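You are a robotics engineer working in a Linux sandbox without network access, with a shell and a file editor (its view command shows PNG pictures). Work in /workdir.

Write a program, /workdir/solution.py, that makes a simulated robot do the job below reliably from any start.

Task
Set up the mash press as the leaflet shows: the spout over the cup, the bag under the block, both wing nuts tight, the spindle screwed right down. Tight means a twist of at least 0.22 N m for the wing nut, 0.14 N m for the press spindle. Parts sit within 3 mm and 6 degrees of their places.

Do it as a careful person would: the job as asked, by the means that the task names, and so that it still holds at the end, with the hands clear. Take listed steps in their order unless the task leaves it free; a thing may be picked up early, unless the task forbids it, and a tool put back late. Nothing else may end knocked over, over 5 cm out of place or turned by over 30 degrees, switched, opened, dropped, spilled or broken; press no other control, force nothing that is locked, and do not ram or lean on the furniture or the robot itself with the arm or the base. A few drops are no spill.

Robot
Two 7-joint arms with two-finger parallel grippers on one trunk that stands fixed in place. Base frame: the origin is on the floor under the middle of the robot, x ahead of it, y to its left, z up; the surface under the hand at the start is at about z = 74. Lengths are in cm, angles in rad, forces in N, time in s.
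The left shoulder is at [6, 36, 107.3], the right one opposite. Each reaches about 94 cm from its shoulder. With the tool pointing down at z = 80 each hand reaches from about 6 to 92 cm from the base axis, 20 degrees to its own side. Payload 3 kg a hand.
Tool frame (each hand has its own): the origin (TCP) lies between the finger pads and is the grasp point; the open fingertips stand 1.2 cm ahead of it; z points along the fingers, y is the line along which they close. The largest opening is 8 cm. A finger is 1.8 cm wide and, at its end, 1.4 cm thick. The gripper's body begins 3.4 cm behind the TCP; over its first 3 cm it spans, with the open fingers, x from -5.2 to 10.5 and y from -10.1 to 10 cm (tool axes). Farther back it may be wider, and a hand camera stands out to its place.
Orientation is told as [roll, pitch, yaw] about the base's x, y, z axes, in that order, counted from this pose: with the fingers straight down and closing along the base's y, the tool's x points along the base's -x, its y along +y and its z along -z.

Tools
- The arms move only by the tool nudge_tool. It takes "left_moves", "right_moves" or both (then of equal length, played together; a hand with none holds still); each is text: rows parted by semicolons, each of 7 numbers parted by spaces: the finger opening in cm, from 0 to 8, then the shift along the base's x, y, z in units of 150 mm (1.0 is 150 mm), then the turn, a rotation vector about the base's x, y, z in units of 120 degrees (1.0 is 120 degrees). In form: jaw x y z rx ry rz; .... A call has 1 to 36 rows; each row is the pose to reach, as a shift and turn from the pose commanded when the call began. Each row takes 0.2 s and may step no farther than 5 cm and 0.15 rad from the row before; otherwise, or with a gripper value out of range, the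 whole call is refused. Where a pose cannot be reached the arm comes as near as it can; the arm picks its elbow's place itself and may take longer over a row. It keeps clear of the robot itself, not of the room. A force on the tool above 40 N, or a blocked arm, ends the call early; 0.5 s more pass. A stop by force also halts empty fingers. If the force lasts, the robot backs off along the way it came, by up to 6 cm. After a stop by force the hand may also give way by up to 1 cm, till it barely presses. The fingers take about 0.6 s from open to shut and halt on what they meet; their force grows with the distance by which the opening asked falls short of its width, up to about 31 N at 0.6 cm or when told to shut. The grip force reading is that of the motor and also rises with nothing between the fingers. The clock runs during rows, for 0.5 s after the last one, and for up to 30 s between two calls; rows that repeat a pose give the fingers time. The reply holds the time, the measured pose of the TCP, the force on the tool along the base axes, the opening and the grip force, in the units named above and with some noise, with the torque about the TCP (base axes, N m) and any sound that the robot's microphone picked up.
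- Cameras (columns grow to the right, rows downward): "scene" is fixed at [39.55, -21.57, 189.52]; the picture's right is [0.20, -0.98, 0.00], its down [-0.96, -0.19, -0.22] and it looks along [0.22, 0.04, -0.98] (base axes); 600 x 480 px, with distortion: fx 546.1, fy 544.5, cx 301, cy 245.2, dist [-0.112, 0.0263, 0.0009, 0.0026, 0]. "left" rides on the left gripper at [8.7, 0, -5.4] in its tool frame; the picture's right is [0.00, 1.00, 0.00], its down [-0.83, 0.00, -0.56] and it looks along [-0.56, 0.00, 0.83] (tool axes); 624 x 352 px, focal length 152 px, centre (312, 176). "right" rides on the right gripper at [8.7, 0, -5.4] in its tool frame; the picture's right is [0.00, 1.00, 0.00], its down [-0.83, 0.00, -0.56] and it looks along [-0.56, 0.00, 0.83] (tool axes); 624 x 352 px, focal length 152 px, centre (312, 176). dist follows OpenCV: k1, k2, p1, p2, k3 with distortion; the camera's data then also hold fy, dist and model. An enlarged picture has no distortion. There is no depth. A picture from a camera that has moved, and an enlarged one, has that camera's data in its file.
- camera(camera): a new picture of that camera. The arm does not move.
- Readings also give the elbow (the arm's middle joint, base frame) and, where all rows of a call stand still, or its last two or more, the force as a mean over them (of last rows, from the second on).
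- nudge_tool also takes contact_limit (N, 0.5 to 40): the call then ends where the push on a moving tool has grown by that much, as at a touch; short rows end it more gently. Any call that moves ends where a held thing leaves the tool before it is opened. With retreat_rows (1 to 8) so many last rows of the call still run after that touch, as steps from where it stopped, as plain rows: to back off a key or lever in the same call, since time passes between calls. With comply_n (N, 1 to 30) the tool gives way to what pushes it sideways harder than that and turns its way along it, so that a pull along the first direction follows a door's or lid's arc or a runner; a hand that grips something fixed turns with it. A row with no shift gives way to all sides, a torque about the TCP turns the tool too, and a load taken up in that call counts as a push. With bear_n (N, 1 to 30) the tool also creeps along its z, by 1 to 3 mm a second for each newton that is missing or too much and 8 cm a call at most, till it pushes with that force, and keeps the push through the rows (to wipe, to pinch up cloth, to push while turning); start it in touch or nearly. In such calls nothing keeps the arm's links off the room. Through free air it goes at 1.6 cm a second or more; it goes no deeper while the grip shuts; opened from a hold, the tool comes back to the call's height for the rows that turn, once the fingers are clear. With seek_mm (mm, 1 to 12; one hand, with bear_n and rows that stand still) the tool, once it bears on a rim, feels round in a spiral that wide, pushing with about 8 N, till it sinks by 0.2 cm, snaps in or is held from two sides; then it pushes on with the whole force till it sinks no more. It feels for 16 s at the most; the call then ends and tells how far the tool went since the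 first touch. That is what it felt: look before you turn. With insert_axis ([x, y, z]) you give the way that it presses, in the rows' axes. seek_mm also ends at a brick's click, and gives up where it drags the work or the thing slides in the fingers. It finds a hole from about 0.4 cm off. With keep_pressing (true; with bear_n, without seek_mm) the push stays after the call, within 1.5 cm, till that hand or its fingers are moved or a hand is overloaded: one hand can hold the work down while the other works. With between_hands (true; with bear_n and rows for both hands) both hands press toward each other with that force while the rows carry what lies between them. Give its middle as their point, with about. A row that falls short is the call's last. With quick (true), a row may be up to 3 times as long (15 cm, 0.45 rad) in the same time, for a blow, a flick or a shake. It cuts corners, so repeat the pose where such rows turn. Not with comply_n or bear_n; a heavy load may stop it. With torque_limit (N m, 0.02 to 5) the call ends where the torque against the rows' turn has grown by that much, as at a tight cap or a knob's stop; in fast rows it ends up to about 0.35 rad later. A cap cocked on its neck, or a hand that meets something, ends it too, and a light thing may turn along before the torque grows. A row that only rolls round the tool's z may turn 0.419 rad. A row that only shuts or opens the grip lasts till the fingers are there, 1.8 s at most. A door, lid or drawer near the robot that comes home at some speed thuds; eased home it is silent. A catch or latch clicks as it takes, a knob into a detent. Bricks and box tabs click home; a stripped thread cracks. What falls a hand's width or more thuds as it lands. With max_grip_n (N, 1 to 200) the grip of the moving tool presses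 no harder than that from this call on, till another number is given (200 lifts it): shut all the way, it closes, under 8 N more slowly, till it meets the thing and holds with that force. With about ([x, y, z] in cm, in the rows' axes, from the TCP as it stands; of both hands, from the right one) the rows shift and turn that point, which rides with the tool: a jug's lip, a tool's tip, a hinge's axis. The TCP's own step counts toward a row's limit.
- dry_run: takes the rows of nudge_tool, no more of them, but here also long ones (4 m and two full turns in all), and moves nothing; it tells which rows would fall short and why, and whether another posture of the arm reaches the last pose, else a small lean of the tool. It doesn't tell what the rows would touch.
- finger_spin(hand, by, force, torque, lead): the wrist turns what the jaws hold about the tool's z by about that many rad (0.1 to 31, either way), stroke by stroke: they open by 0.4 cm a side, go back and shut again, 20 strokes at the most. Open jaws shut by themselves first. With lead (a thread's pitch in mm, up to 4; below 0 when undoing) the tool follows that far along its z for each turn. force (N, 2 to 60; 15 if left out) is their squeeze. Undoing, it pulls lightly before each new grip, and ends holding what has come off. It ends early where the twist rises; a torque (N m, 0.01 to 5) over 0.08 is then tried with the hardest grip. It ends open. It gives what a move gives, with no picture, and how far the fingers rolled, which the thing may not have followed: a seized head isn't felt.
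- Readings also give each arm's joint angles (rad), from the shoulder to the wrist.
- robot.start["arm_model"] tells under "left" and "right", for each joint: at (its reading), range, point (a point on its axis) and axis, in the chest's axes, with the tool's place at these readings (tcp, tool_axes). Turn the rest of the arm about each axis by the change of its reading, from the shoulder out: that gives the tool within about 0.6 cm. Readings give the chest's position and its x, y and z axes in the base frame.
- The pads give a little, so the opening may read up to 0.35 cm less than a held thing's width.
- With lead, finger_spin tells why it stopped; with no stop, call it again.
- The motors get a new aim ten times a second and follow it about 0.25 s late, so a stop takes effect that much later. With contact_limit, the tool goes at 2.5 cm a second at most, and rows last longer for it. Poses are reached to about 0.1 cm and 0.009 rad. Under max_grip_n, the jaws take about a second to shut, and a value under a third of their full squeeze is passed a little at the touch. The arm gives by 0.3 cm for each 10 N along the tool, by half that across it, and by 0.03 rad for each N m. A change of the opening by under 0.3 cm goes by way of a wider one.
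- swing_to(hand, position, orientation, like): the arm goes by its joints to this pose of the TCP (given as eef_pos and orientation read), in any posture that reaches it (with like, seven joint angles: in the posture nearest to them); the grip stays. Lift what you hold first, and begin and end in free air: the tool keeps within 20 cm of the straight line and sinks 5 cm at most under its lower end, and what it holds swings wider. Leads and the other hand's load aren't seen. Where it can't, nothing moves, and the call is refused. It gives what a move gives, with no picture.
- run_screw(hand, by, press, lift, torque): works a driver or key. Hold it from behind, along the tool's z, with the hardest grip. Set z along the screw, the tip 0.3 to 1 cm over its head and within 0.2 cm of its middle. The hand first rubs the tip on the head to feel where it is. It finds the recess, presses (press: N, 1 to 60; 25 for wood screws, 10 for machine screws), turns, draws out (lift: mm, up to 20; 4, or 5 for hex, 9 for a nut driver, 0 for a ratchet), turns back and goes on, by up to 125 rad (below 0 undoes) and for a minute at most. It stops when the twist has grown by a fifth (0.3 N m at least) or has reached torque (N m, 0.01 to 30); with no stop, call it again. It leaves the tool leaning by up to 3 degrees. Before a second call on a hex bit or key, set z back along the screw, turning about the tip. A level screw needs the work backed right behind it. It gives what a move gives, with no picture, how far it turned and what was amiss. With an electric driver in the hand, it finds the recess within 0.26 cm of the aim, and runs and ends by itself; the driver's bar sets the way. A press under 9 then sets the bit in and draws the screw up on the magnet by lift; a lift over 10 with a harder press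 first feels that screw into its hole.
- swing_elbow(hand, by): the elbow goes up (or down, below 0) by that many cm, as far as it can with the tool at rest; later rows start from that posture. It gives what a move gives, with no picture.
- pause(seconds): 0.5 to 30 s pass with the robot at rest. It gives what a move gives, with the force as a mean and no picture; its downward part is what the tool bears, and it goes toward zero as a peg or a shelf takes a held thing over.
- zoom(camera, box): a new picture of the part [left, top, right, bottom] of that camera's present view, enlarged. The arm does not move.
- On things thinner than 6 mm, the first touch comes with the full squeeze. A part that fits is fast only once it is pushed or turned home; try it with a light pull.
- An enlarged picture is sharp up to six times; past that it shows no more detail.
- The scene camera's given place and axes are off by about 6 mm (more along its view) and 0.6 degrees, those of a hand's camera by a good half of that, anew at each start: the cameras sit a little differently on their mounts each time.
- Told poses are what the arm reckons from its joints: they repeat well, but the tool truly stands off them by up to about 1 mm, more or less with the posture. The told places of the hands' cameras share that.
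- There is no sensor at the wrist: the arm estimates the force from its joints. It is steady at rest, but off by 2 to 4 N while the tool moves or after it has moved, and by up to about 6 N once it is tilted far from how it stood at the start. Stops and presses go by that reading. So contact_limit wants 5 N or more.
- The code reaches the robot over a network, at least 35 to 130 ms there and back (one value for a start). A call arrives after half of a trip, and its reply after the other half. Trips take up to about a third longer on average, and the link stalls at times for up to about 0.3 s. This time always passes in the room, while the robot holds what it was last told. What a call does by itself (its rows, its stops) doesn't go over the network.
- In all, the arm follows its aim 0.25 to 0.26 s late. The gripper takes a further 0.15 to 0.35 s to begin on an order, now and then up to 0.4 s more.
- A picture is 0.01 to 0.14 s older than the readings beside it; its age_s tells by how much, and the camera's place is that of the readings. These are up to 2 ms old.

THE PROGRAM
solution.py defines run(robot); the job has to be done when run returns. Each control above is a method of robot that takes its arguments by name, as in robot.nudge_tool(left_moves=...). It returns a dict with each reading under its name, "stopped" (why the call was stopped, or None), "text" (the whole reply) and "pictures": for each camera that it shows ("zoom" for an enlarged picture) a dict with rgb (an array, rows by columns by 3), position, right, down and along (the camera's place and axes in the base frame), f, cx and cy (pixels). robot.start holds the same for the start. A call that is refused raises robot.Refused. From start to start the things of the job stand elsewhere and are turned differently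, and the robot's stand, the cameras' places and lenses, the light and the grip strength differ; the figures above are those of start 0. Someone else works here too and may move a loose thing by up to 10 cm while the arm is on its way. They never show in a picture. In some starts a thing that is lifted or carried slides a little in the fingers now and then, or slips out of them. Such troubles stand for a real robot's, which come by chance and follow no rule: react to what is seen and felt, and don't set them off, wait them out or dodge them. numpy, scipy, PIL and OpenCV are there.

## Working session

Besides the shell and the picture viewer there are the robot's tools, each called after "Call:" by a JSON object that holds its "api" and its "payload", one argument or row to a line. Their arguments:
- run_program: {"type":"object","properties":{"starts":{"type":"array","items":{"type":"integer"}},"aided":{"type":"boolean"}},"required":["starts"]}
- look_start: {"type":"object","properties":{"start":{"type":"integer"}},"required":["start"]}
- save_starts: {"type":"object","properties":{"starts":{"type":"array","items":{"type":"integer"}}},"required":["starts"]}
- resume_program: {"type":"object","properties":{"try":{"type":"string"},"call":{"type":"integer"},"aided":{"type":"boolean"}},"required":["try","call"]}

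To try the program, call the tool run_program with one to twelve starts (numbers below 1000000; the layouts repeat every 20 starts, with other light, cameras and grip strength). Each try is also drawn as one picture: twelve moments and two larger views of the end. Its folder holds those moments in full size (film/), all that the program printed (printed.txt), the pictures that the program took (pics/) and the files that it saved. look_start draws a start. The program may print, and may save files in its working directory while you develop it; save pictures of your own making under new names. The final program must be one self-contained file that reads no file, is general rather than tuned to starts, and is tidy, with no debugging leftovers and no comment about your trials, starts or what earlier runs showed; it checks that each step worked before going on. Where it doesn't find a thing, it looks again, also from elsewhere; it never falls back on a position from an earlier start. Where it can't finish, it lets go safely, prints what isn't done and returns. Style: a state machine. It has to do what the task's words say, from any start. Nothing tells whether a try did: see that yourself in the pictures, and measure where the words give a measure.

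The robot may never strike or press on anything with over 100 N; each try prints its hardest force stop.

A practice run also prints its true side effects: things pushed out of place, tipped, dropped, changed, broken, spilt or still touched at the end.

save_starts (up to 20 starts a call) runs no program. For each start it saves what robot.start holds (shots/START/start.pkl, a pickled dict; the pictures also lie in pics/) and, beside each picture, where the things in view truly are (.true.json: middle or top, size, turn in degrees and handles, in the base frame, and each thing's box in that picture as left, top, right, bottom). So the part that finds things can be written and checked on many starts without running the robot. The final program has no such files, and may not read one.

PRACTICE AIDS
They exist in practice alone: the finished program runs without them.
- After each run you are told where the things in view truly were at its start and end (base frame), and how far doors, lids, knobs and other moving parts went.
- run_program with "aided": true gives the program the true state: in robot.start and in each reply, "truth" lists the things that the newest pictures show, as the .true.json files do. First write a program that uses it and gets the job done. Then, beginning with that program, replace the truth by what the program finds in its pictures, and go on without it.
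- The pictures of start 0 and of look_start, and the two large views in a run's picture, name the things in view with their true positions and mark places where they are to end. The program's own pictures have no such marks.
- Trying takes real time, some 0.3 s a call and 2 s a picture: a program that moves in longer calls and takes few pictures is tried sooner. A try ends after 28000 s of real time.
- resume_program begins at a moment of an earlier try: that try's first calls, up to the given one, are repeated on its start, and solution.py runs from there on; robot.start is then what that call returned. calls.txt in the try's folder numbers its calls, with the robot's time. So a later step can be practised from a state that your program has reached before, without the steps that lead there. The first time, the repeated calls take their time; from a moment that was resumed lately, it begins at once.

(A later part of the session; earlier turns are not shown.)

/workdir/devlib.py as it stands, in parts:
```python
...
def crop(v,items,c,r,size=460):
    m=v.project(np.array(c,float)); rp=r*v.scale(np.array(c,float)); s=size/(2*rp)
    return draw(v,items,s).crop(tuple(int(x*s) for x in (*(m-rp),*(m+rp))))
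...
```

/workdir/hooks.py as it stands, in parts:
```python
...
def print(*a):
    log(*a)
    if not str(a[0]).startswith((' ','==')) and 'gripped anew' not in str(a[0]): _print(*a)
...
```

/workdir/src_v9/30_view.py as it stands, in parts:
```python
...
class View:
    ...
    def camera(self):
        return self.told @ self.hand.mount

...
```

```bash
cd /workdir && ls runs/069_start148 | head -20 && grep -n -i "stop\|force" runs/069_start148/calls.txt | head -20; tail -5 runs/069_start148/calls.txt | cut -c1-300
```

```text
calls.txt
film
film.png
pics
printed.txt
solution.py
690 1327.1 s zoom
691 1328.0 s swing_elbow
692 1331.5 s nudge_tool
693 1331.6 s zoom
694 1336.0 s nudge_tool
```

View /workdir/runs/069_start148/film.png

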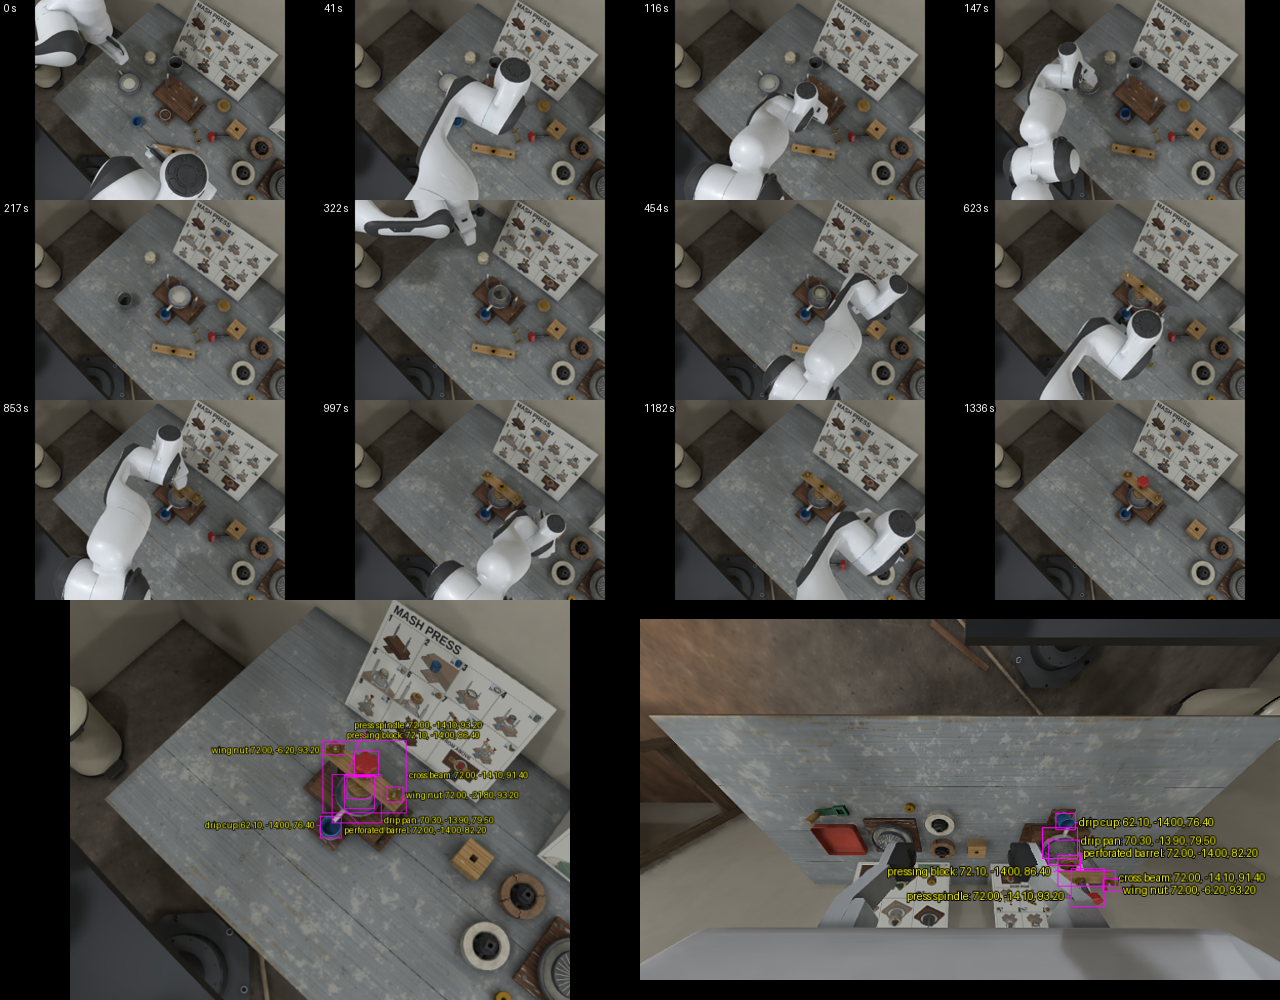

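```bash
cd /workdir
cat plain.py; awk '$2>930 && $2<1130' runs/069_start148/calls.txt | tr '\n' ';' | cut -c1-4000; ls runs/069_start148/pics | tail -120 | tr '\n' ' '; ls runs/069_start148/film
```

```text
"""views of a run made without hooks: {call: View}"""
from devlib import *
import json
def load_plain(run):
    st=pickle.load(open(f"shots/{run.split('start')[1]}/start.pkl",'rb')); link=Link(types.SimpleNamespace(start=st)); R=Hand(link,'right')
    cam_in_tool=inverse(R.lens.tool)@R.lens.told
    calls=[l.split() for l in open(f'runs/{run}/calls.txt')]; zs=[(int(c[0]),float(c[1])) for c in calls if c[-1]=='zoom']
    files=sorted(glob.glob(f'runs/{run}/pics/*_zoom.png'),key=lambda f:int(os.path.basename(f).split('_')[0])); assert len(files)==len(zs),(len(files),len(zs))
    h=types.SimpleNamespace(side='right',mount=np.eye(4),white=None,width=8.0); V={}
    for (n,t),f in zip(zs,files):
        d=json.load(open(f[:-3]+'json')); d['rgb']=np.array(Image.open(f).convert('RGB')); h.tool=np.eye(4); v=View(d,h); h.tool=v.told@inverse(cam_in_tool); v=View(d,h); v.n=n; v.t=t; V[n]=v
    return V,h,link
def mont(V,ns,cols=3):
    ims=[]
    for n in ns:
        i=Image.fromarray(V[n].rgb).resize((520,293)); ImageDraw.Draw(i).text((4,4),str(n),fill=(255,0,0)); ims.append(i)
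    stack(ims,cols).save('tmp/v.png')
if __name__=='__main__':
    V,h,link=load_plain(sys.argv[1]); a,b=map(int,sys.argv[2:4])
    for n,v in V.items():
        if a<=n<=b and (len(sys.argv)<5 or v.tool[2,3]<96): print(n,v.t,stance_of(v.tool,0.5))
    if len(sys.argv)>4: mont(V,[int(x) for x in sys.argv[4:]])
483 931.5 s nudge_tool;484 933.9 s nudge_tool;485 935.0 s nudge_tool;486 937.4 s nudge_tool;487 938.7 s nudge_tool;488 941.9 s nudge_tool;489 944.0 s nudge_tool;490 946.3 s nudge_tool;491 947.7 s nudge_tool;492 948.8 s nudge_tool;493 949.5 s nudge_tool;494 950.6 s pause;495 951.7 s pause;496 952.7 s pause;497 953.5 s nudge_tool;498 954.6 s pause;499 955.3 s nudge_tool;500 956.1 s nudge_tool;501 956.9 s nudge_tool;502 957.6 s nudge_tool;503 958.7 s pause;504 959.4 s nudge_tool;505 960.5 s pause;506 961.5 s pause;507 962.3 s nudge_tool;508 963.4 s pause;509 964.4 s pause;510 965.5 s pause;511 966.2 s nudge_tool;512 967.3 s pause;513 968.4 s pause;514 969.5 s pause;515 970.6 s nudge_tool;516 971.7 s nudge_tool;517 972.6 s swing_elbow;518 974.2 s nudge_tool;519 974.2 s zoom;520 977.8 s nudge_tool;521 977.9 s zoom;522 987.3 s nudge_tool;523 988.2 s swing_elbow;524 989.8 s nudge_tool;525 989.8 s zoom;526 990.9 s swing_elbow;527 993.1 s nudge_tool;528 995.6 s nudge_tool;529 996.8 s nudge_tool;530 996.9 s zoom;531 997.9 s swing_elbow;532 999.9 s nudge_tool;533 1001.5 s pause;534 1002.3 s swing_elbow;535 1004.0 s nudge_tool;536 1004.9 s swing_elbow;537 1005.9 s nudge_tool;538 1007.5 s pause;539 1008.3 s swing_elbow;540 1009.4 s nudge_tool;541 1010.6 s nudge_tool;542 1012.3 s nudge_tool;543 1013.2 s swing_elbow;544 1015.6 s nudge_tool;545 1015.7 s zoom;546 1016.6 s swing_elbow;547 1020.2 s nudge_tool;548 1020.2 s zoom;549 1023.8 s nudge_tool;550 1023.9 s zoom;551 1027.5 s nudge_tool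;552 1027.6 s zoom;553 1033.2 s nudge_tool;554 1033.2 s zoom;555 1036.8 s nudge_tool;556 1036.9 s zoom;557 1040.5 s nudge_tool;558 1040.6 s zoom;559 1044.2 s nudge_tool;560 1044.3 s zoom;561 1063.8 s swing_elbow;562 1067.2 s nudge_tool;563 1067.3 s zoom;564 1086.7 s nudge_tool;565 1087.9 s nudge_tool;566 1087.9 s zoom;567 1103.3 s nudge_tool;568 1103.3 s zoom;569 1105.9 s nudge_tool;570 1108.4 s nudge_tool;571 1109.6 s nudge_tool;572 1109.7 s zoom;573 1116.5 s nudge_tool;574 1117.5 s swing_elbow;575 1118.5 s nudge_tool;576 1119.6 s swing_elbow;577 1121.9 s nudge_tool;578 1123.1 s nudge_tool;579 1124.8 s nudge_tool;580 1129.2 s nudge_tool;581 1129.3 s zoom;
274_zoom.json 274_zoom.png 276_zoom.json 276_zoom.png 278_zoom.json 278_zoom.png 281_zoom.json 281_zoom.png 285_zoom.json 285_zoom.png 291_zoom.json 291_zoom.png 297_zoom.json 297_zoom.png 306_zoom.json 306_zoom.png 310_zoom.json 310_zoom.png 313_zoom.json 313_zoom.png 318_zoom.json 318_zoom.png 330_zoom.json 330_zoom.png 332_zoom.json 332_zoom.png 334_zoom.json 334_zoom.png 337_zoom.json 337_zoom.png 343_zoom.json 343_zoom.png 348_zoom.json 348_zoom.png 354_zoom.json 354_zoom.png 364_zoom.json 364_zoom.png 366_zoom.json 366_zoom.png 459_zoom.json 459_zoom.png 461_zoom.json 461_zoom.png 464_zoom.json 464_zoom.png 469_zoom.json 469_zoom.png 472_zoom.json 472_zoom.png 480_zoom.json 480_zoom.png 482_zoom.json 482_zoom.png 567_zoom.json 567_zoom.png 569_zoom.json 569_zoom.png 573_zoom.json 573_zoom.png 579_zoom.json 579_zoom.png 594_zoom.json 594_zoom.png 597_zoom.json 597_zoom.png 599_zoom.json 599_zoom.png 601_zoom.json 601_zoom.png 603_zoom.json 603_zoom.png 605_zoom.json 605_zoom.png 607_zoom.json 607_zoom.png 609_zoom.json 609_zoom.png 613_zoom.json 613_zoom.png 616_zoom.json 616_zoom.png 618_zoom.json 618_zoom.png 622_zoom.json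 622_zoom.png 632_zoom.json 632_zoom.png 634_zoom.json 634_zoom.png 637_zoom.json 637_zoom.png 640_zoom.json 640_zoom.png 645_zoom.json 645_zoom.png 650_zoom.json 650_zoom.png 659_zoom.json 659_zoom.png 661_zoom.json 661_zoom.png 663_zoom.json 663_zoom.png 666_zoom.json 666_zoom.png 670_zoom.json 670_zoom.png 675_zoom.json 675_zoom.png 681_zoom.json 681_zoom.png 690_zoom.json 690_zoom.png 693_zoom.json 693_zoom.png 744_zoom.json 744_zoom.png 747_zoom.json 747_zoom.png 00_0s.png
01_41s.png
02_116s.png
03_147s.png
04_217s.png
05_322s.png
06_454s.png
07_623s.png
08_853s.png
09_997s.png
10_1182s.png
11_1336s.png
```

Call:
{"api": "save_starts", "payload": {
  "starts": [148]
}}

```text
shots/148: start.pkl, pics/000_scene.true.json, pics/000_right.true.json, pics/000_left.true.json
```

```bash
cd /workdir && python3 plain.py 069_start148 520 640 && python3 plain.py 069_start148 0 0 525 530 545 554 556 558 563 566 568 572 581 583; cat src/40_arm.py
```

```text
521 977.9 [72.02 -6.32 99.46 -0.08 -0.   -0.  ]
525 989.8 [ 69.72 -39.13  81.74  -0.84   0.     0.  ]
530 996.9 [ 69.93 -39.1   75.69  -0.8   -0.     0.  ]
545 1015.7 [ 70.28 -28.77 100.93  -1.61   0.     0.  ]
548 1020.2 [ 59.87 -38.31 101.    -0.04  -0.    -0.  ]
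550 1023.9 [ 69.45 -48.76 100.97   1.53  -0.    -0.  ]
552 1027.6 [ 79.96 -39.25 100.98   3.1   -0.    -0.  ]
554 1033.2 [ 79.4  -38.41  98.01   3.11  -0.    -0.  ]
556 1036.9 [ 69.05 -48.15  98.     1.54   0.01  -0.  ]
558 1040.6 [ 59.35 -37.8   98.    -0.03  -0.    -0.  ]
560 1044.3 [ 69.68 -28.06  97.97  -1.6    0.     0.  ]
563 1067.3 [ 69.36 -38.22  88.04  -1.18   0.98   0.39]
566 1087.9 [ 69.52 -38.4   87.95   1.8    0.87   0.2 ]
568 1103.3 [ 69.58 -38.48  88.     2.56   0.33   0.5 ]
572 1109.7 [ 69.63 -38.27  81.94   2.65   0.28   0.53]
581 1129.3 [ 54.2  -27.86 100.99  -1.61  -0.    -0.  ]
583 1133.0 [ 43.81 -37.54 100.94  -0.04  -0.     0.  ]
586 1137.5 [ 53.42 -47.98 101.01   1.53  -0.    -0.  ]
589 1142.0 [ 63.84 -38.39 100.98   3.1   -0.     0.  ]
594 1159.4 [ 54.68 -39.53  81.66  -0.42  -0.    -0.  ]
599 1166.8 [ 54.89 -39.55  75.7   -0.42   0.     0.  ]
607 1182.5 [ 64.18 -41.14 101.     3.05   0.     0.  ]
609 1186.2 [ 53.34 -50.22 100.99   1.49   0.    -0.  ]
611 1189.8 [ 44.23 -39.33 101.03  -0.09   0.    -0.  ]
614 1194.4 [ 55.11 -30.23 100.96  -1.66  -0.     0.  ]
618 1202.7 [ 55.58 -41.99  82.2   -0.94   0.73   0.53]
623 1210.6 [ 55.62 -42.05  76.26  -0.93   0.72   0.54]
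629 1222.2 [ 71.99 -14.14 104.5    0.78   0.35  -0.35]
638 1236.9 [ 72.04 -14.08 106.42   1.42  -0.    -0.  ]
# ---------------------------------------------------------------------------------------- arms

UPPER_ARM, FOREARM, FOREARM_KINK = 32.66, 39.28, 0.211
WRIST_BACK, WRIST_ASIDE, WRIST_MIDDLE = 20.7, 8.8, 0.785
ACROSS = 24.0           # how far a hand may go over to the side where the other one is parked
GIRTHS = np.array([3.4, 4.6, 4.8, 4.8, 5.2, 5.6, 6.1, 5.6, 5.8, 6.5])
CAMERA_BACK = 8.7       # how far behind the TCP the camera rides
HOVER = 6.0             # how high over a grasp the hand stops to look
TOUCH = 7.0             # the push that counts as a touch


class Link:
    """The robot and its newest readings."""

    def __init__(self, robot):
        self.robot, self.reply = robot, robot.start

    def call(self, control, **arguments):
        try:
            self.reply = getattr(self.robot, control)(**arguments)
        except self.robot.Refused as refusal:
            print(f"{control} was refused: {refusal}")
            self.reply = dict(self.reply, stopped="refused")
        return self.reply


class Hand:
    """One arm with its gripper and camera."""

    def __init__(self, link, side):
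        self.link, self.side = link, side
        self.sign = 1 if side == "right" else -1
        start = link.robot.start
        self.shoulder = np.add(start["arm_model"][side]["point"][0], start["chest position"])
        self.jaw = min(8.0, self.width)
        self.aim = self.stance          # the stance last commanded, from which rows are counted
        self.mount = np.eye(4)
        self.white = None
        self.lens = View(start["pictures"][side], self)

    def reading(self, name):
        return np.array(self.link.reply[f"{self.side}_{name}"], float)

    @property
    def width(self):
        return float(self.reading("gripper_width"))

    @property
    def tool(self):
        turn = Rotation.from_euler("xyz", self.reading("orientation")).as_rotvec()
        return pose(*self.reading("eef_pos"), turn) @ FINGERS_DOWN

    @property
    def stance(self):
        tool = self.tool
        return stance_of(tool, self.bearing(tool) - self.sign * self.reading("joint angles")[6])

    def bearing(self, tool):
        return np.arctan2(*(tool[:3, 3] - self.shoulder)[1::-1])

    def stance_for(self, tool):
        """The stance of a tool pose whose yaw lies well within the wrist's range."""
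        return stance_of(tool, self.bearing(tool) + WRIST_MIDDLE * self.sign)

    def posture(self, stance):
        """With the elbow up: the joints' ease (below 0: out of range), and the middles of GIRTHS."""
        tool = tool_pose(stance)
        fingers = tool[:3, 2]
        back = tool[:3, 3] - WRIST_BACK * fingers
        hinge = unit(cross(UP, back - self.shoulder))
        for _ in range(4):
            outward = unit(cross(fingers, hinge))
            wrist = back - WRIST_ASIDE * outward
            reach = np.linalg.norm(wrist - self.shoulder)
            ahead = (wrist - self.shoulder) / reach
            left = unit(cross(UP, ahead))
            cosine = (FOREARM ** 2 + reach ** 2 - UPPER_ARM ** 2) / (2 * FOREARM * reach)
            dip = np.arccos(min(cosine, 1.0)) + FOREARM_KINK
            forearm = np.cos(dip) * ahead - np.sin(dip) * cross(ahead, left)
            normal = cross(forearm, fingers)
            hinge = unit(0.3 * hinge + 0.7 * unit(normal * np.sign(normal @ left) + 0.02 * left))
        twist = np.arccos(min(hinge @ left, 1.0))
        bend = np.arctan2(normal @ hinge, forearm @ fingers)
        roll = stance[3] - self.bearing(tool)
        roll += wrap(np.arctan2(-tool[:3, 0] @ hinge, -tool[:3, 0] @ outward) - roll)
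        ease = min((UPPER_ARM + FOREARM - reach) / 6, (reach - 23) / 8, bend + 0.4, 1.1 - twist,
                   2.75 - abs(roll - WRIST_MIDDLE * self.sign), (ACROSS - self.sign * stance[1]) / 6)
        links = [wrist - length * forearm + aside * hinge
                 for length, aside in ((0, 0), (0, 4), (0, 8), (8, 7), (16, 4), (24, 0))]
        bulge = carry(tool, (0.0, -5.4 * self.sign, -13.0))     # on the flange, behind the gripper
        return ease, np.array([bulge, back + 6 * fingers, back, (back + wrist) / 2, *links])

    def play(self, stances, **options):
        """Sends the stances as rows, in as many calls as it takes; tells why it stopped early."""
        for first in range(0, len(stances), 36):
            start, rows = tool_pose(self.aim), []
            for stance in stances[first:first + 36]:
                goal = tool_pose(stance)
                turn = Rotation.from_matrix(goal[:3, :3] @ start[:3, :3].T).as_rotvec()
                row = [self.jaw, *(goal - start)[:3, 3] / 15.0, *turn / np.radians(120)]
                rows.append(" ".join(f"{value:.5f}" for value in row))
            reply = self.link.call("nudge_tool", **{f"{self.side}_moves": ";".join(rows)}, **options)
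            self.aim = self.stance if reply["stopped"] else stance.copy()
            if reply["stopped"]:
                return reply["stopped"]
        return None

    def move(self, *stances, step=4.0, **options):
        """Goes through the stances in straight lines, then corrects its aim by where it got to."""
        stopped = self.play(between([self.aim, *stances], step, 0.13) + [stances[-1]], **options)
        self.aim += (self.stance - self.aim) * (0.3 if self.is_at(self.aim, 0.5) else 1.0)
        return stopped

    def feel_in(self):
        """Bears down and feels round in a spiral; tells whether the held thing sank into place."""
        stopped = self.play([self.aim] * 3, bear_n=8, seek_mm=7, insert_axis=[0, 0, -1])
        self.aim = self.stance
        return "sank" in (stopped or "")

    def lift_elbow(self):
        """Brings the elbow back over the line from shoulder to wrist, as posture() takes it to be."""
        tool = self.tool
        sideways = unit(cross(UP, carry(tool, -WRIST_BACK * UP) - self.shoulder))
        if abs((self.reading("elbow") - self.shoulder) @ sideways) > 2.5:
            self.link.call("swing_elbow", hand=self.side, by=20)

    def unwind(self):
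        """Turns the shoulder back to the middle of its range; the upper arm is to stand upright."""
        self.link.call("swing_to", hand=self.side, position=self.reading("eef_pos").tolist(),
                       orientation=self.reading("orientation").tolist(), like=[0, 0, 0, 2.1, 0, 1.2, 0])
        self.aim = self.stance

    def is_at(self, stance, within=0.3):
        error = self.stance - stance
        return np.linalg.norm(error[:3]) < within and np.abs(error[3:]).max() < 0.04

    def set_jaw(self, jaw, **options):
        self.jaw = jaw
        self.play([self.aim], **options)

    def holds(self, hold):
        if self.link.reply.get("stopped"):      # the fingers may still be closing on nothing
            self.link.call("pause", seconds=1.0)
        return abs(self.width - hold.width) < min(0.55, 0.6 * hold.width)

    def take(self, grasp, hold):
        """Lowers the open fingers round a thing and shuts them; tells whether they hold it."""
        self.lift_elbow()
        if not self.move(shifted(grasp, z=HOVER - 0.5), shifted(grasp, z=2.5), contact_limit=TOUCH):
            self.move(grasp, step=0.3, contact_limit=TOUCH)
        if self.is_at(grasp):
            self.set_jaw(0.0, max_grip_n=hold.force)
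            if self.holds(hold):
                return True
            self.set_jaw(hold.opening)
        return False

    def roll_to(self, stance, **options):
        """Turns the upright tool about its own axis, which may go in longer steps."""
        return self.play(between([self.aim, stance], 1.0, 0.35), **options)

    def twist(self):
        """The torque with which a gripped screw resists tightening, as a mean of readings at rest."""
        readings = [self.reading("ft_torque")[2]]
        while len(readings) < 4 and np.mean(readings) > 0.3:
            self.link.call("pause", seconds=0.5)
            readings.append(self.reading("ft_torque")[2])
        return np.mean(readings)

    def look(self, points=None):
        """A picture, enlarged so that it just holds the points; without points, a wide one."""
        size = np.array(self.lens.rgb.shape[1::-1])
        middle, share = size * (0.5, 0.3125), 0.625
        if points is not None:
            pixels = self.lens.project(carry(self.lens.tool @ inverse(self.tool), points)).clip(0, size)
            low, high = pixels.min(axis=0), pixels.max(axis=0)
            share = np.clip(((high - low + 24) / size).max(), 0.25, 1.0)
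            middle = ((low + high) / 2).clip(size * share / 2, size * (1 - share / 2))
        corners = np.rint([middle - size * share / 2, middle + size * share / 2])
        reply = self.link.robot.zoom(camera=self.side, box=[int(value) for value in corners.ravel()])
        return View(reply["pictures"]["zoom"], self)
```

View /workdir/tmp/v.png

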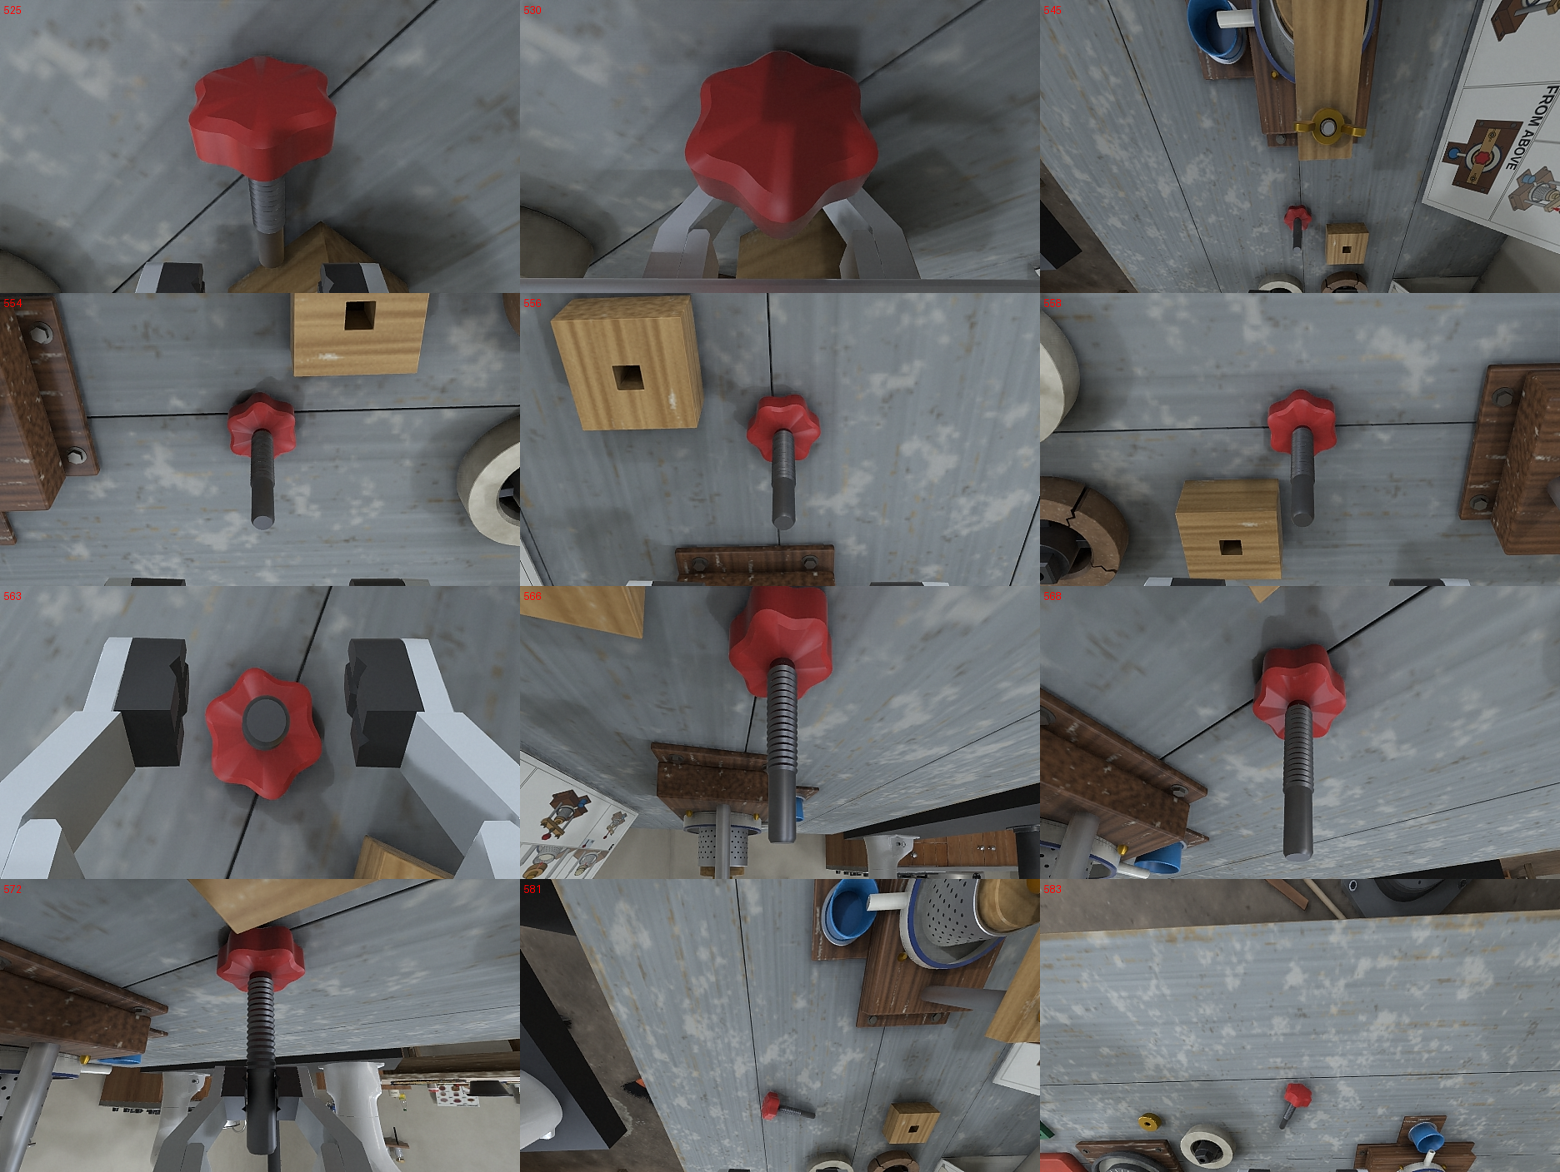

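```bash
cd /workdir && cat > solution.py <<'EOF'
import numpy as np
from PIL import Image
def run(robot):
    s = robot.start
    print(s["text"])
    r = robot.camera(camera="right"); print([t for t in r.get("truth", []) if "spindle" in str(t)])
    r = robot.camera(camera="scene"); print([t for t in r.get("truth", []) if "spindle" in str(t)])
    robot.camera(camera="left")
    r = robot.pause(seconds=1.0); print(r["text"])
    r = robot.nudge_tool(right_moves="0 0 0 0.1 0 0 0;0 0 0 0.2 0 0 0;0 0 0 0.3 0 0 0;0 0 0 0.4 0 0 0;0 0 0 0.4 0 0 0"); print(r["text"])
    r = robot.camera(camera="right"); print([t for t in r.get("truth", []) if "spindle" in str(t)])
EOF
```

```text
(no output)
```

Call:
{"api": "resume_program", "payload": {
  "try": "069_start148",
  "call": 532,
  "aided": true
}}

```text
start 148: the program ran to its end; ended at 1003 s after 6 calls; force stops 1, the hardest at 42 N; side effects: mp spindle is still touched; picture: runs/071_start148/film.png
truly, at the start (base frame, cm): drip cup middle [50.6, -6.7, 75.8], turned -69.0 degrees; drip pan middle [62.5, 11.7, 75.0], turned 169.0 degrees; perforated barrel middle [84.1, -1.3, 77.3], turned -70.0 degrees; cassava mash bag middle [79.1, 11.3, 76.6], turned 4.0 degrees; pressing block middle [83.8, -32.1, 75.8], turned -1.0 degrees; cross beam middle [51.5, -28.1, 75.4], turned 121.0 degrees; wing nut middle [65.0, -29.8, 75.2], turned 0.0 degrees; wing nut middle [62.8, -33.7, 75.2], turned 172.0 degrees; press spindle middle [70.7, -39.7, 75.5], turned -134.0 degrees
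truly, at the end (base frame, cm): drip cup middle [62.1, -14.0, 76.4], turned -118.0 degrees; drip pan middle [70.3, -13.9, 79.5], turned -90.0 degrees; perforated barrel middle [72.0, -14.0, 82.2], turned 154.0 degrees; pressing block middle [72.1, -14.0, 86.4], turned -24.0 degrees; cross beam middle [72.0, -14.1, 91.4], turned -90.0 degrees; wing nut middle [72.0, -6.2, 93.2], turned -35.0 degrees; wing nut middle [72.0, -21.8, 93.2], turned 174.0 degrees; press spindle middle [67.7, -40.6, 85.2], turned -124.0 degrees; spindle holder middle [78.1, -43.5, 75.8], turned -90.0 degrees; new millstone middle [64.6, -57.5, 76.5], turned -80.0 degrees; cracked millstone middle [79.0, -57.5, 76.5], turned -90.0 degrees; thumb nut middle [58.1, -67.5, 74.8], turned 90.0 degrees; leaflet middle [100.1, -15.0, 87.3], turned -89.0 degrees
 one
[{'name': 'press spindle', 'centre': [67.8, -40.6, 79.3], 'size': [4.9, 4.2, 10.0], 'yaw': -124.0, 'tilt': 171, 'foot_top_z': [74.0, 84.5]}, {'name': 'spindle holder', 'centre': [78.1, -43.5, 75.8], 'size': [7.0, 7.0, 3.6], 'yaw': -90.0, 'tilt': 0, 'foot_top_z': [74.0, 77.6]}]
[{'name': 'press spindle', 'centre': [67.7, -40.7, 79.3], 'size': [4.9, 4.2, 10.0], 'yaw': -124.0, 'tilt': 171, 'foot_top_z': [74.0, 84.5]}, {'name': 'spindle holder', 'centre': [78.1, -43.5, 75.8], 'size': [7.0, 7.0, 3.6], 'yaw': -90.0, 'tilt': 0, 'foot_top_z': [74.0, 77.6]}]
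time: 1001.7
left_eef_pos: [33.95, 50.01, 111.99]
left_orientation: [0.003, -0.003, -0.005]
left_ft_force: [-1.1, 2.0, -0.2]
left_mean force: [-1.13, 1.9, -0.25]
left_ft_torque: [0.0, -0.33, -0.07]
left_gripper_width: 7.56
left_grasp_force: 0.1
left_joint angles: [-0.468, -0.796, 0.003, 2.646, 0.0, 1.288, -0.471]
left_elbow: [-8.99, 28.4, 135.29]
right_eef_pos: [67.87, -40.81, 82.57]
right_orientation: [0.017, -0.026, -0.452]
right_ft_force: [-3.1, -0.2, 3.4]
right_mean force: [-2.91, -0.29, 3.59]
right_ft_torque: [0.2, -0.14, 0.12]
right_gripper_width: 1.36
right_grasp_force: 42.7
right_joint angles: [0.108, 0.571, -0.188, 1.965, 0.192, 0.592, 0.243]
right_elbow: [29.9, -35.01, 129.5]
chest position: [0.02, -0.01, 107.3]
chest axes: [[1.0, 0.0, 0.0001], [0.0, 1.0, 0.0], [-0.0001, 0.0, 1.0]]
stops so far: 1, the hardest at 42 N
time: 1003.2
left_eef_pos: [33.96, 50.01, 111.99]
left_orientation: [0.003, -0.003, -0.005]
left_ft_force: [-0.6, 2.2, -1.1]
left_ft_torque: [-0.01, -0.34, -0.13]
left_gripper_width: 7.56
left_grasp_force: 0.1
left_joint angles: [-0.468, -0.796, 0.003, 2.646, 0.0, 1.288, -0.471]
left_elbow: [-8.99, 28.4, 135.29]
right_eef_pos: [67.86, -40.82, 88.5]
right_orientation: [0.018, -0.025, -0.454]
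right_ft_force: [-1.4, 0.9, 1.5]
right_ft_torque: [0.16, -0.13, 0.0]
right_gripper_width: 1.36
right_grasp_force: 43.3
right_joint angles: [0.126, 0.454, -0.213, 1.972, 0.157, 0.7, 0.271]
right_elbow: [27.19, -35.1, 132.22]
right joints allow a turn about the tool's z of: [2.269, -4.538]
chest position: [0.03, -0.01, 107.3]
chest axes: [[1.0, 0.0, 0.0], [0.0, 1.0, 0.0], [0.0, 0.0, 1.0]]
stops so far: 1, the hardest at 42 N
[{'name': 'press spindle', 'centre': [67.7, -40.6, 85.2], 'size': [4.9, 4.2, 10.0], 'yaw': -124.0, 'tilt': 171, 'foot_top_z': [79.9, 90.4]}, {'name': 'spindle holder', 'centre': [78.1, -43.5, 75.8], 'size': [7.0, 7.0, 3.6], 'yaw': -90.0, 'tilt': 0, 'foot_top_z': [74.0, 77.6]}]
```

```bash
cd /workdir && cp solution_v9.py solution.py && ls runs | tail -3
```

```text
069_start148
069_start149
071_start148
```

```bash
cd /workdir
for k in 140 145 149; do cmp solution.py runs/069_start$k/solution.py && echo same $k; done
grep -n "^import\|^from" solution.py; grep -n -i "open(\|pickle\|truth\|\.load\|imread\|debug\|todo\|start [0-9]\|trial" solution.py; grep -n "Thread(" solution.py; sed -n 1,30p solution.py
python3 - <<'EOF'
from PIL import Image, ImageDraw
import glob
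W=Image.new('RGB',(5*320,2*320))
for i,k in enumerate(range(140,150)):
    f=sorted(glob.glob(f'runs/069_start{k}/pics/*_zoom.png'),key=lambda f:int(f.split('/')[-1].split('_')[0]))[-1]
    film=Image.open(f'runs/069_start{k}/film.png').convert('RGB')
    last=Image.open(sorted(glob.glob(f'runs/069_start{k}/film/*.png'))[-1]).convert('RGB')
    w,h=last.size; c=last.crop(((w-h)//2,0,(w+h)//2,h)).resize((320,320),Image.LANCZOS)
    ImageDraw.Draw(c).text((4,4),str(k),fill=(255,255,0)); W.paste(c,(320*(i%5),320*(i//5)))
W.save('tmp/ends.png')
EOF
```

```text
same 140
same 145
same 149
7:from dataclasses import dataclass, field, replace
8:from enum import Enum
9:from functools import lru_cache
10:from itertools import product
12:import cv2
13:import numpy as np
14:from scipy import ndimage
15:from scipy.spatial import ConvexHull, cKDTree
16:from scipy.spatial.transform import Rotation
1159:NUT_THREAD = Thread(0.125, 0.6, Hold(yawed(PI / 2, z=1.6), 1.8, 5.5))
1160:SPINDLE_THREAD = Thread(0.3, 0.45, Hold(pose(z=9.5), 4.55, 6.2, 20))
"""Sets up the mash press: cup, pan, barrel, bag, block, beam, two wing nuts, spindle.

The hand cameras find the parts by colour and outline. The right hand builds the press; a part
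that it cannot take directly is first set down nearer by either hand. Lengths are in cm, angles
in rad, forces in N, torques in N m. Poses are 4 x 4 matrices in the base frame.
"""
from dataclasses import dataclass, field, replace
from enum import Enum
from functools import lru_cache
from itertools import product

import cv2
import numpy as np
from scipy import ndimage
from scipy.spatial import ConvexHull, cKDTree
from scipy.spatial.transform import Rotation

TABLE = 74.0
PI = np.pi
UP = np.array([0.0, 0.0, 1.0])


# ------------------------------------------------------------------------------------ geometry

def pose(x=0.0, y=0.0, z=0.0, turn=(0.0, 0.0, 0.0)):
    """A pose from a place and a rotation vector."""
    matrix = np.eye(4)
    matrix[:3, :3] = cv2.Rodrigues(np.array(turn, float))[0]
    matrix[:3, 3] = x, y, z
    return matrix
```

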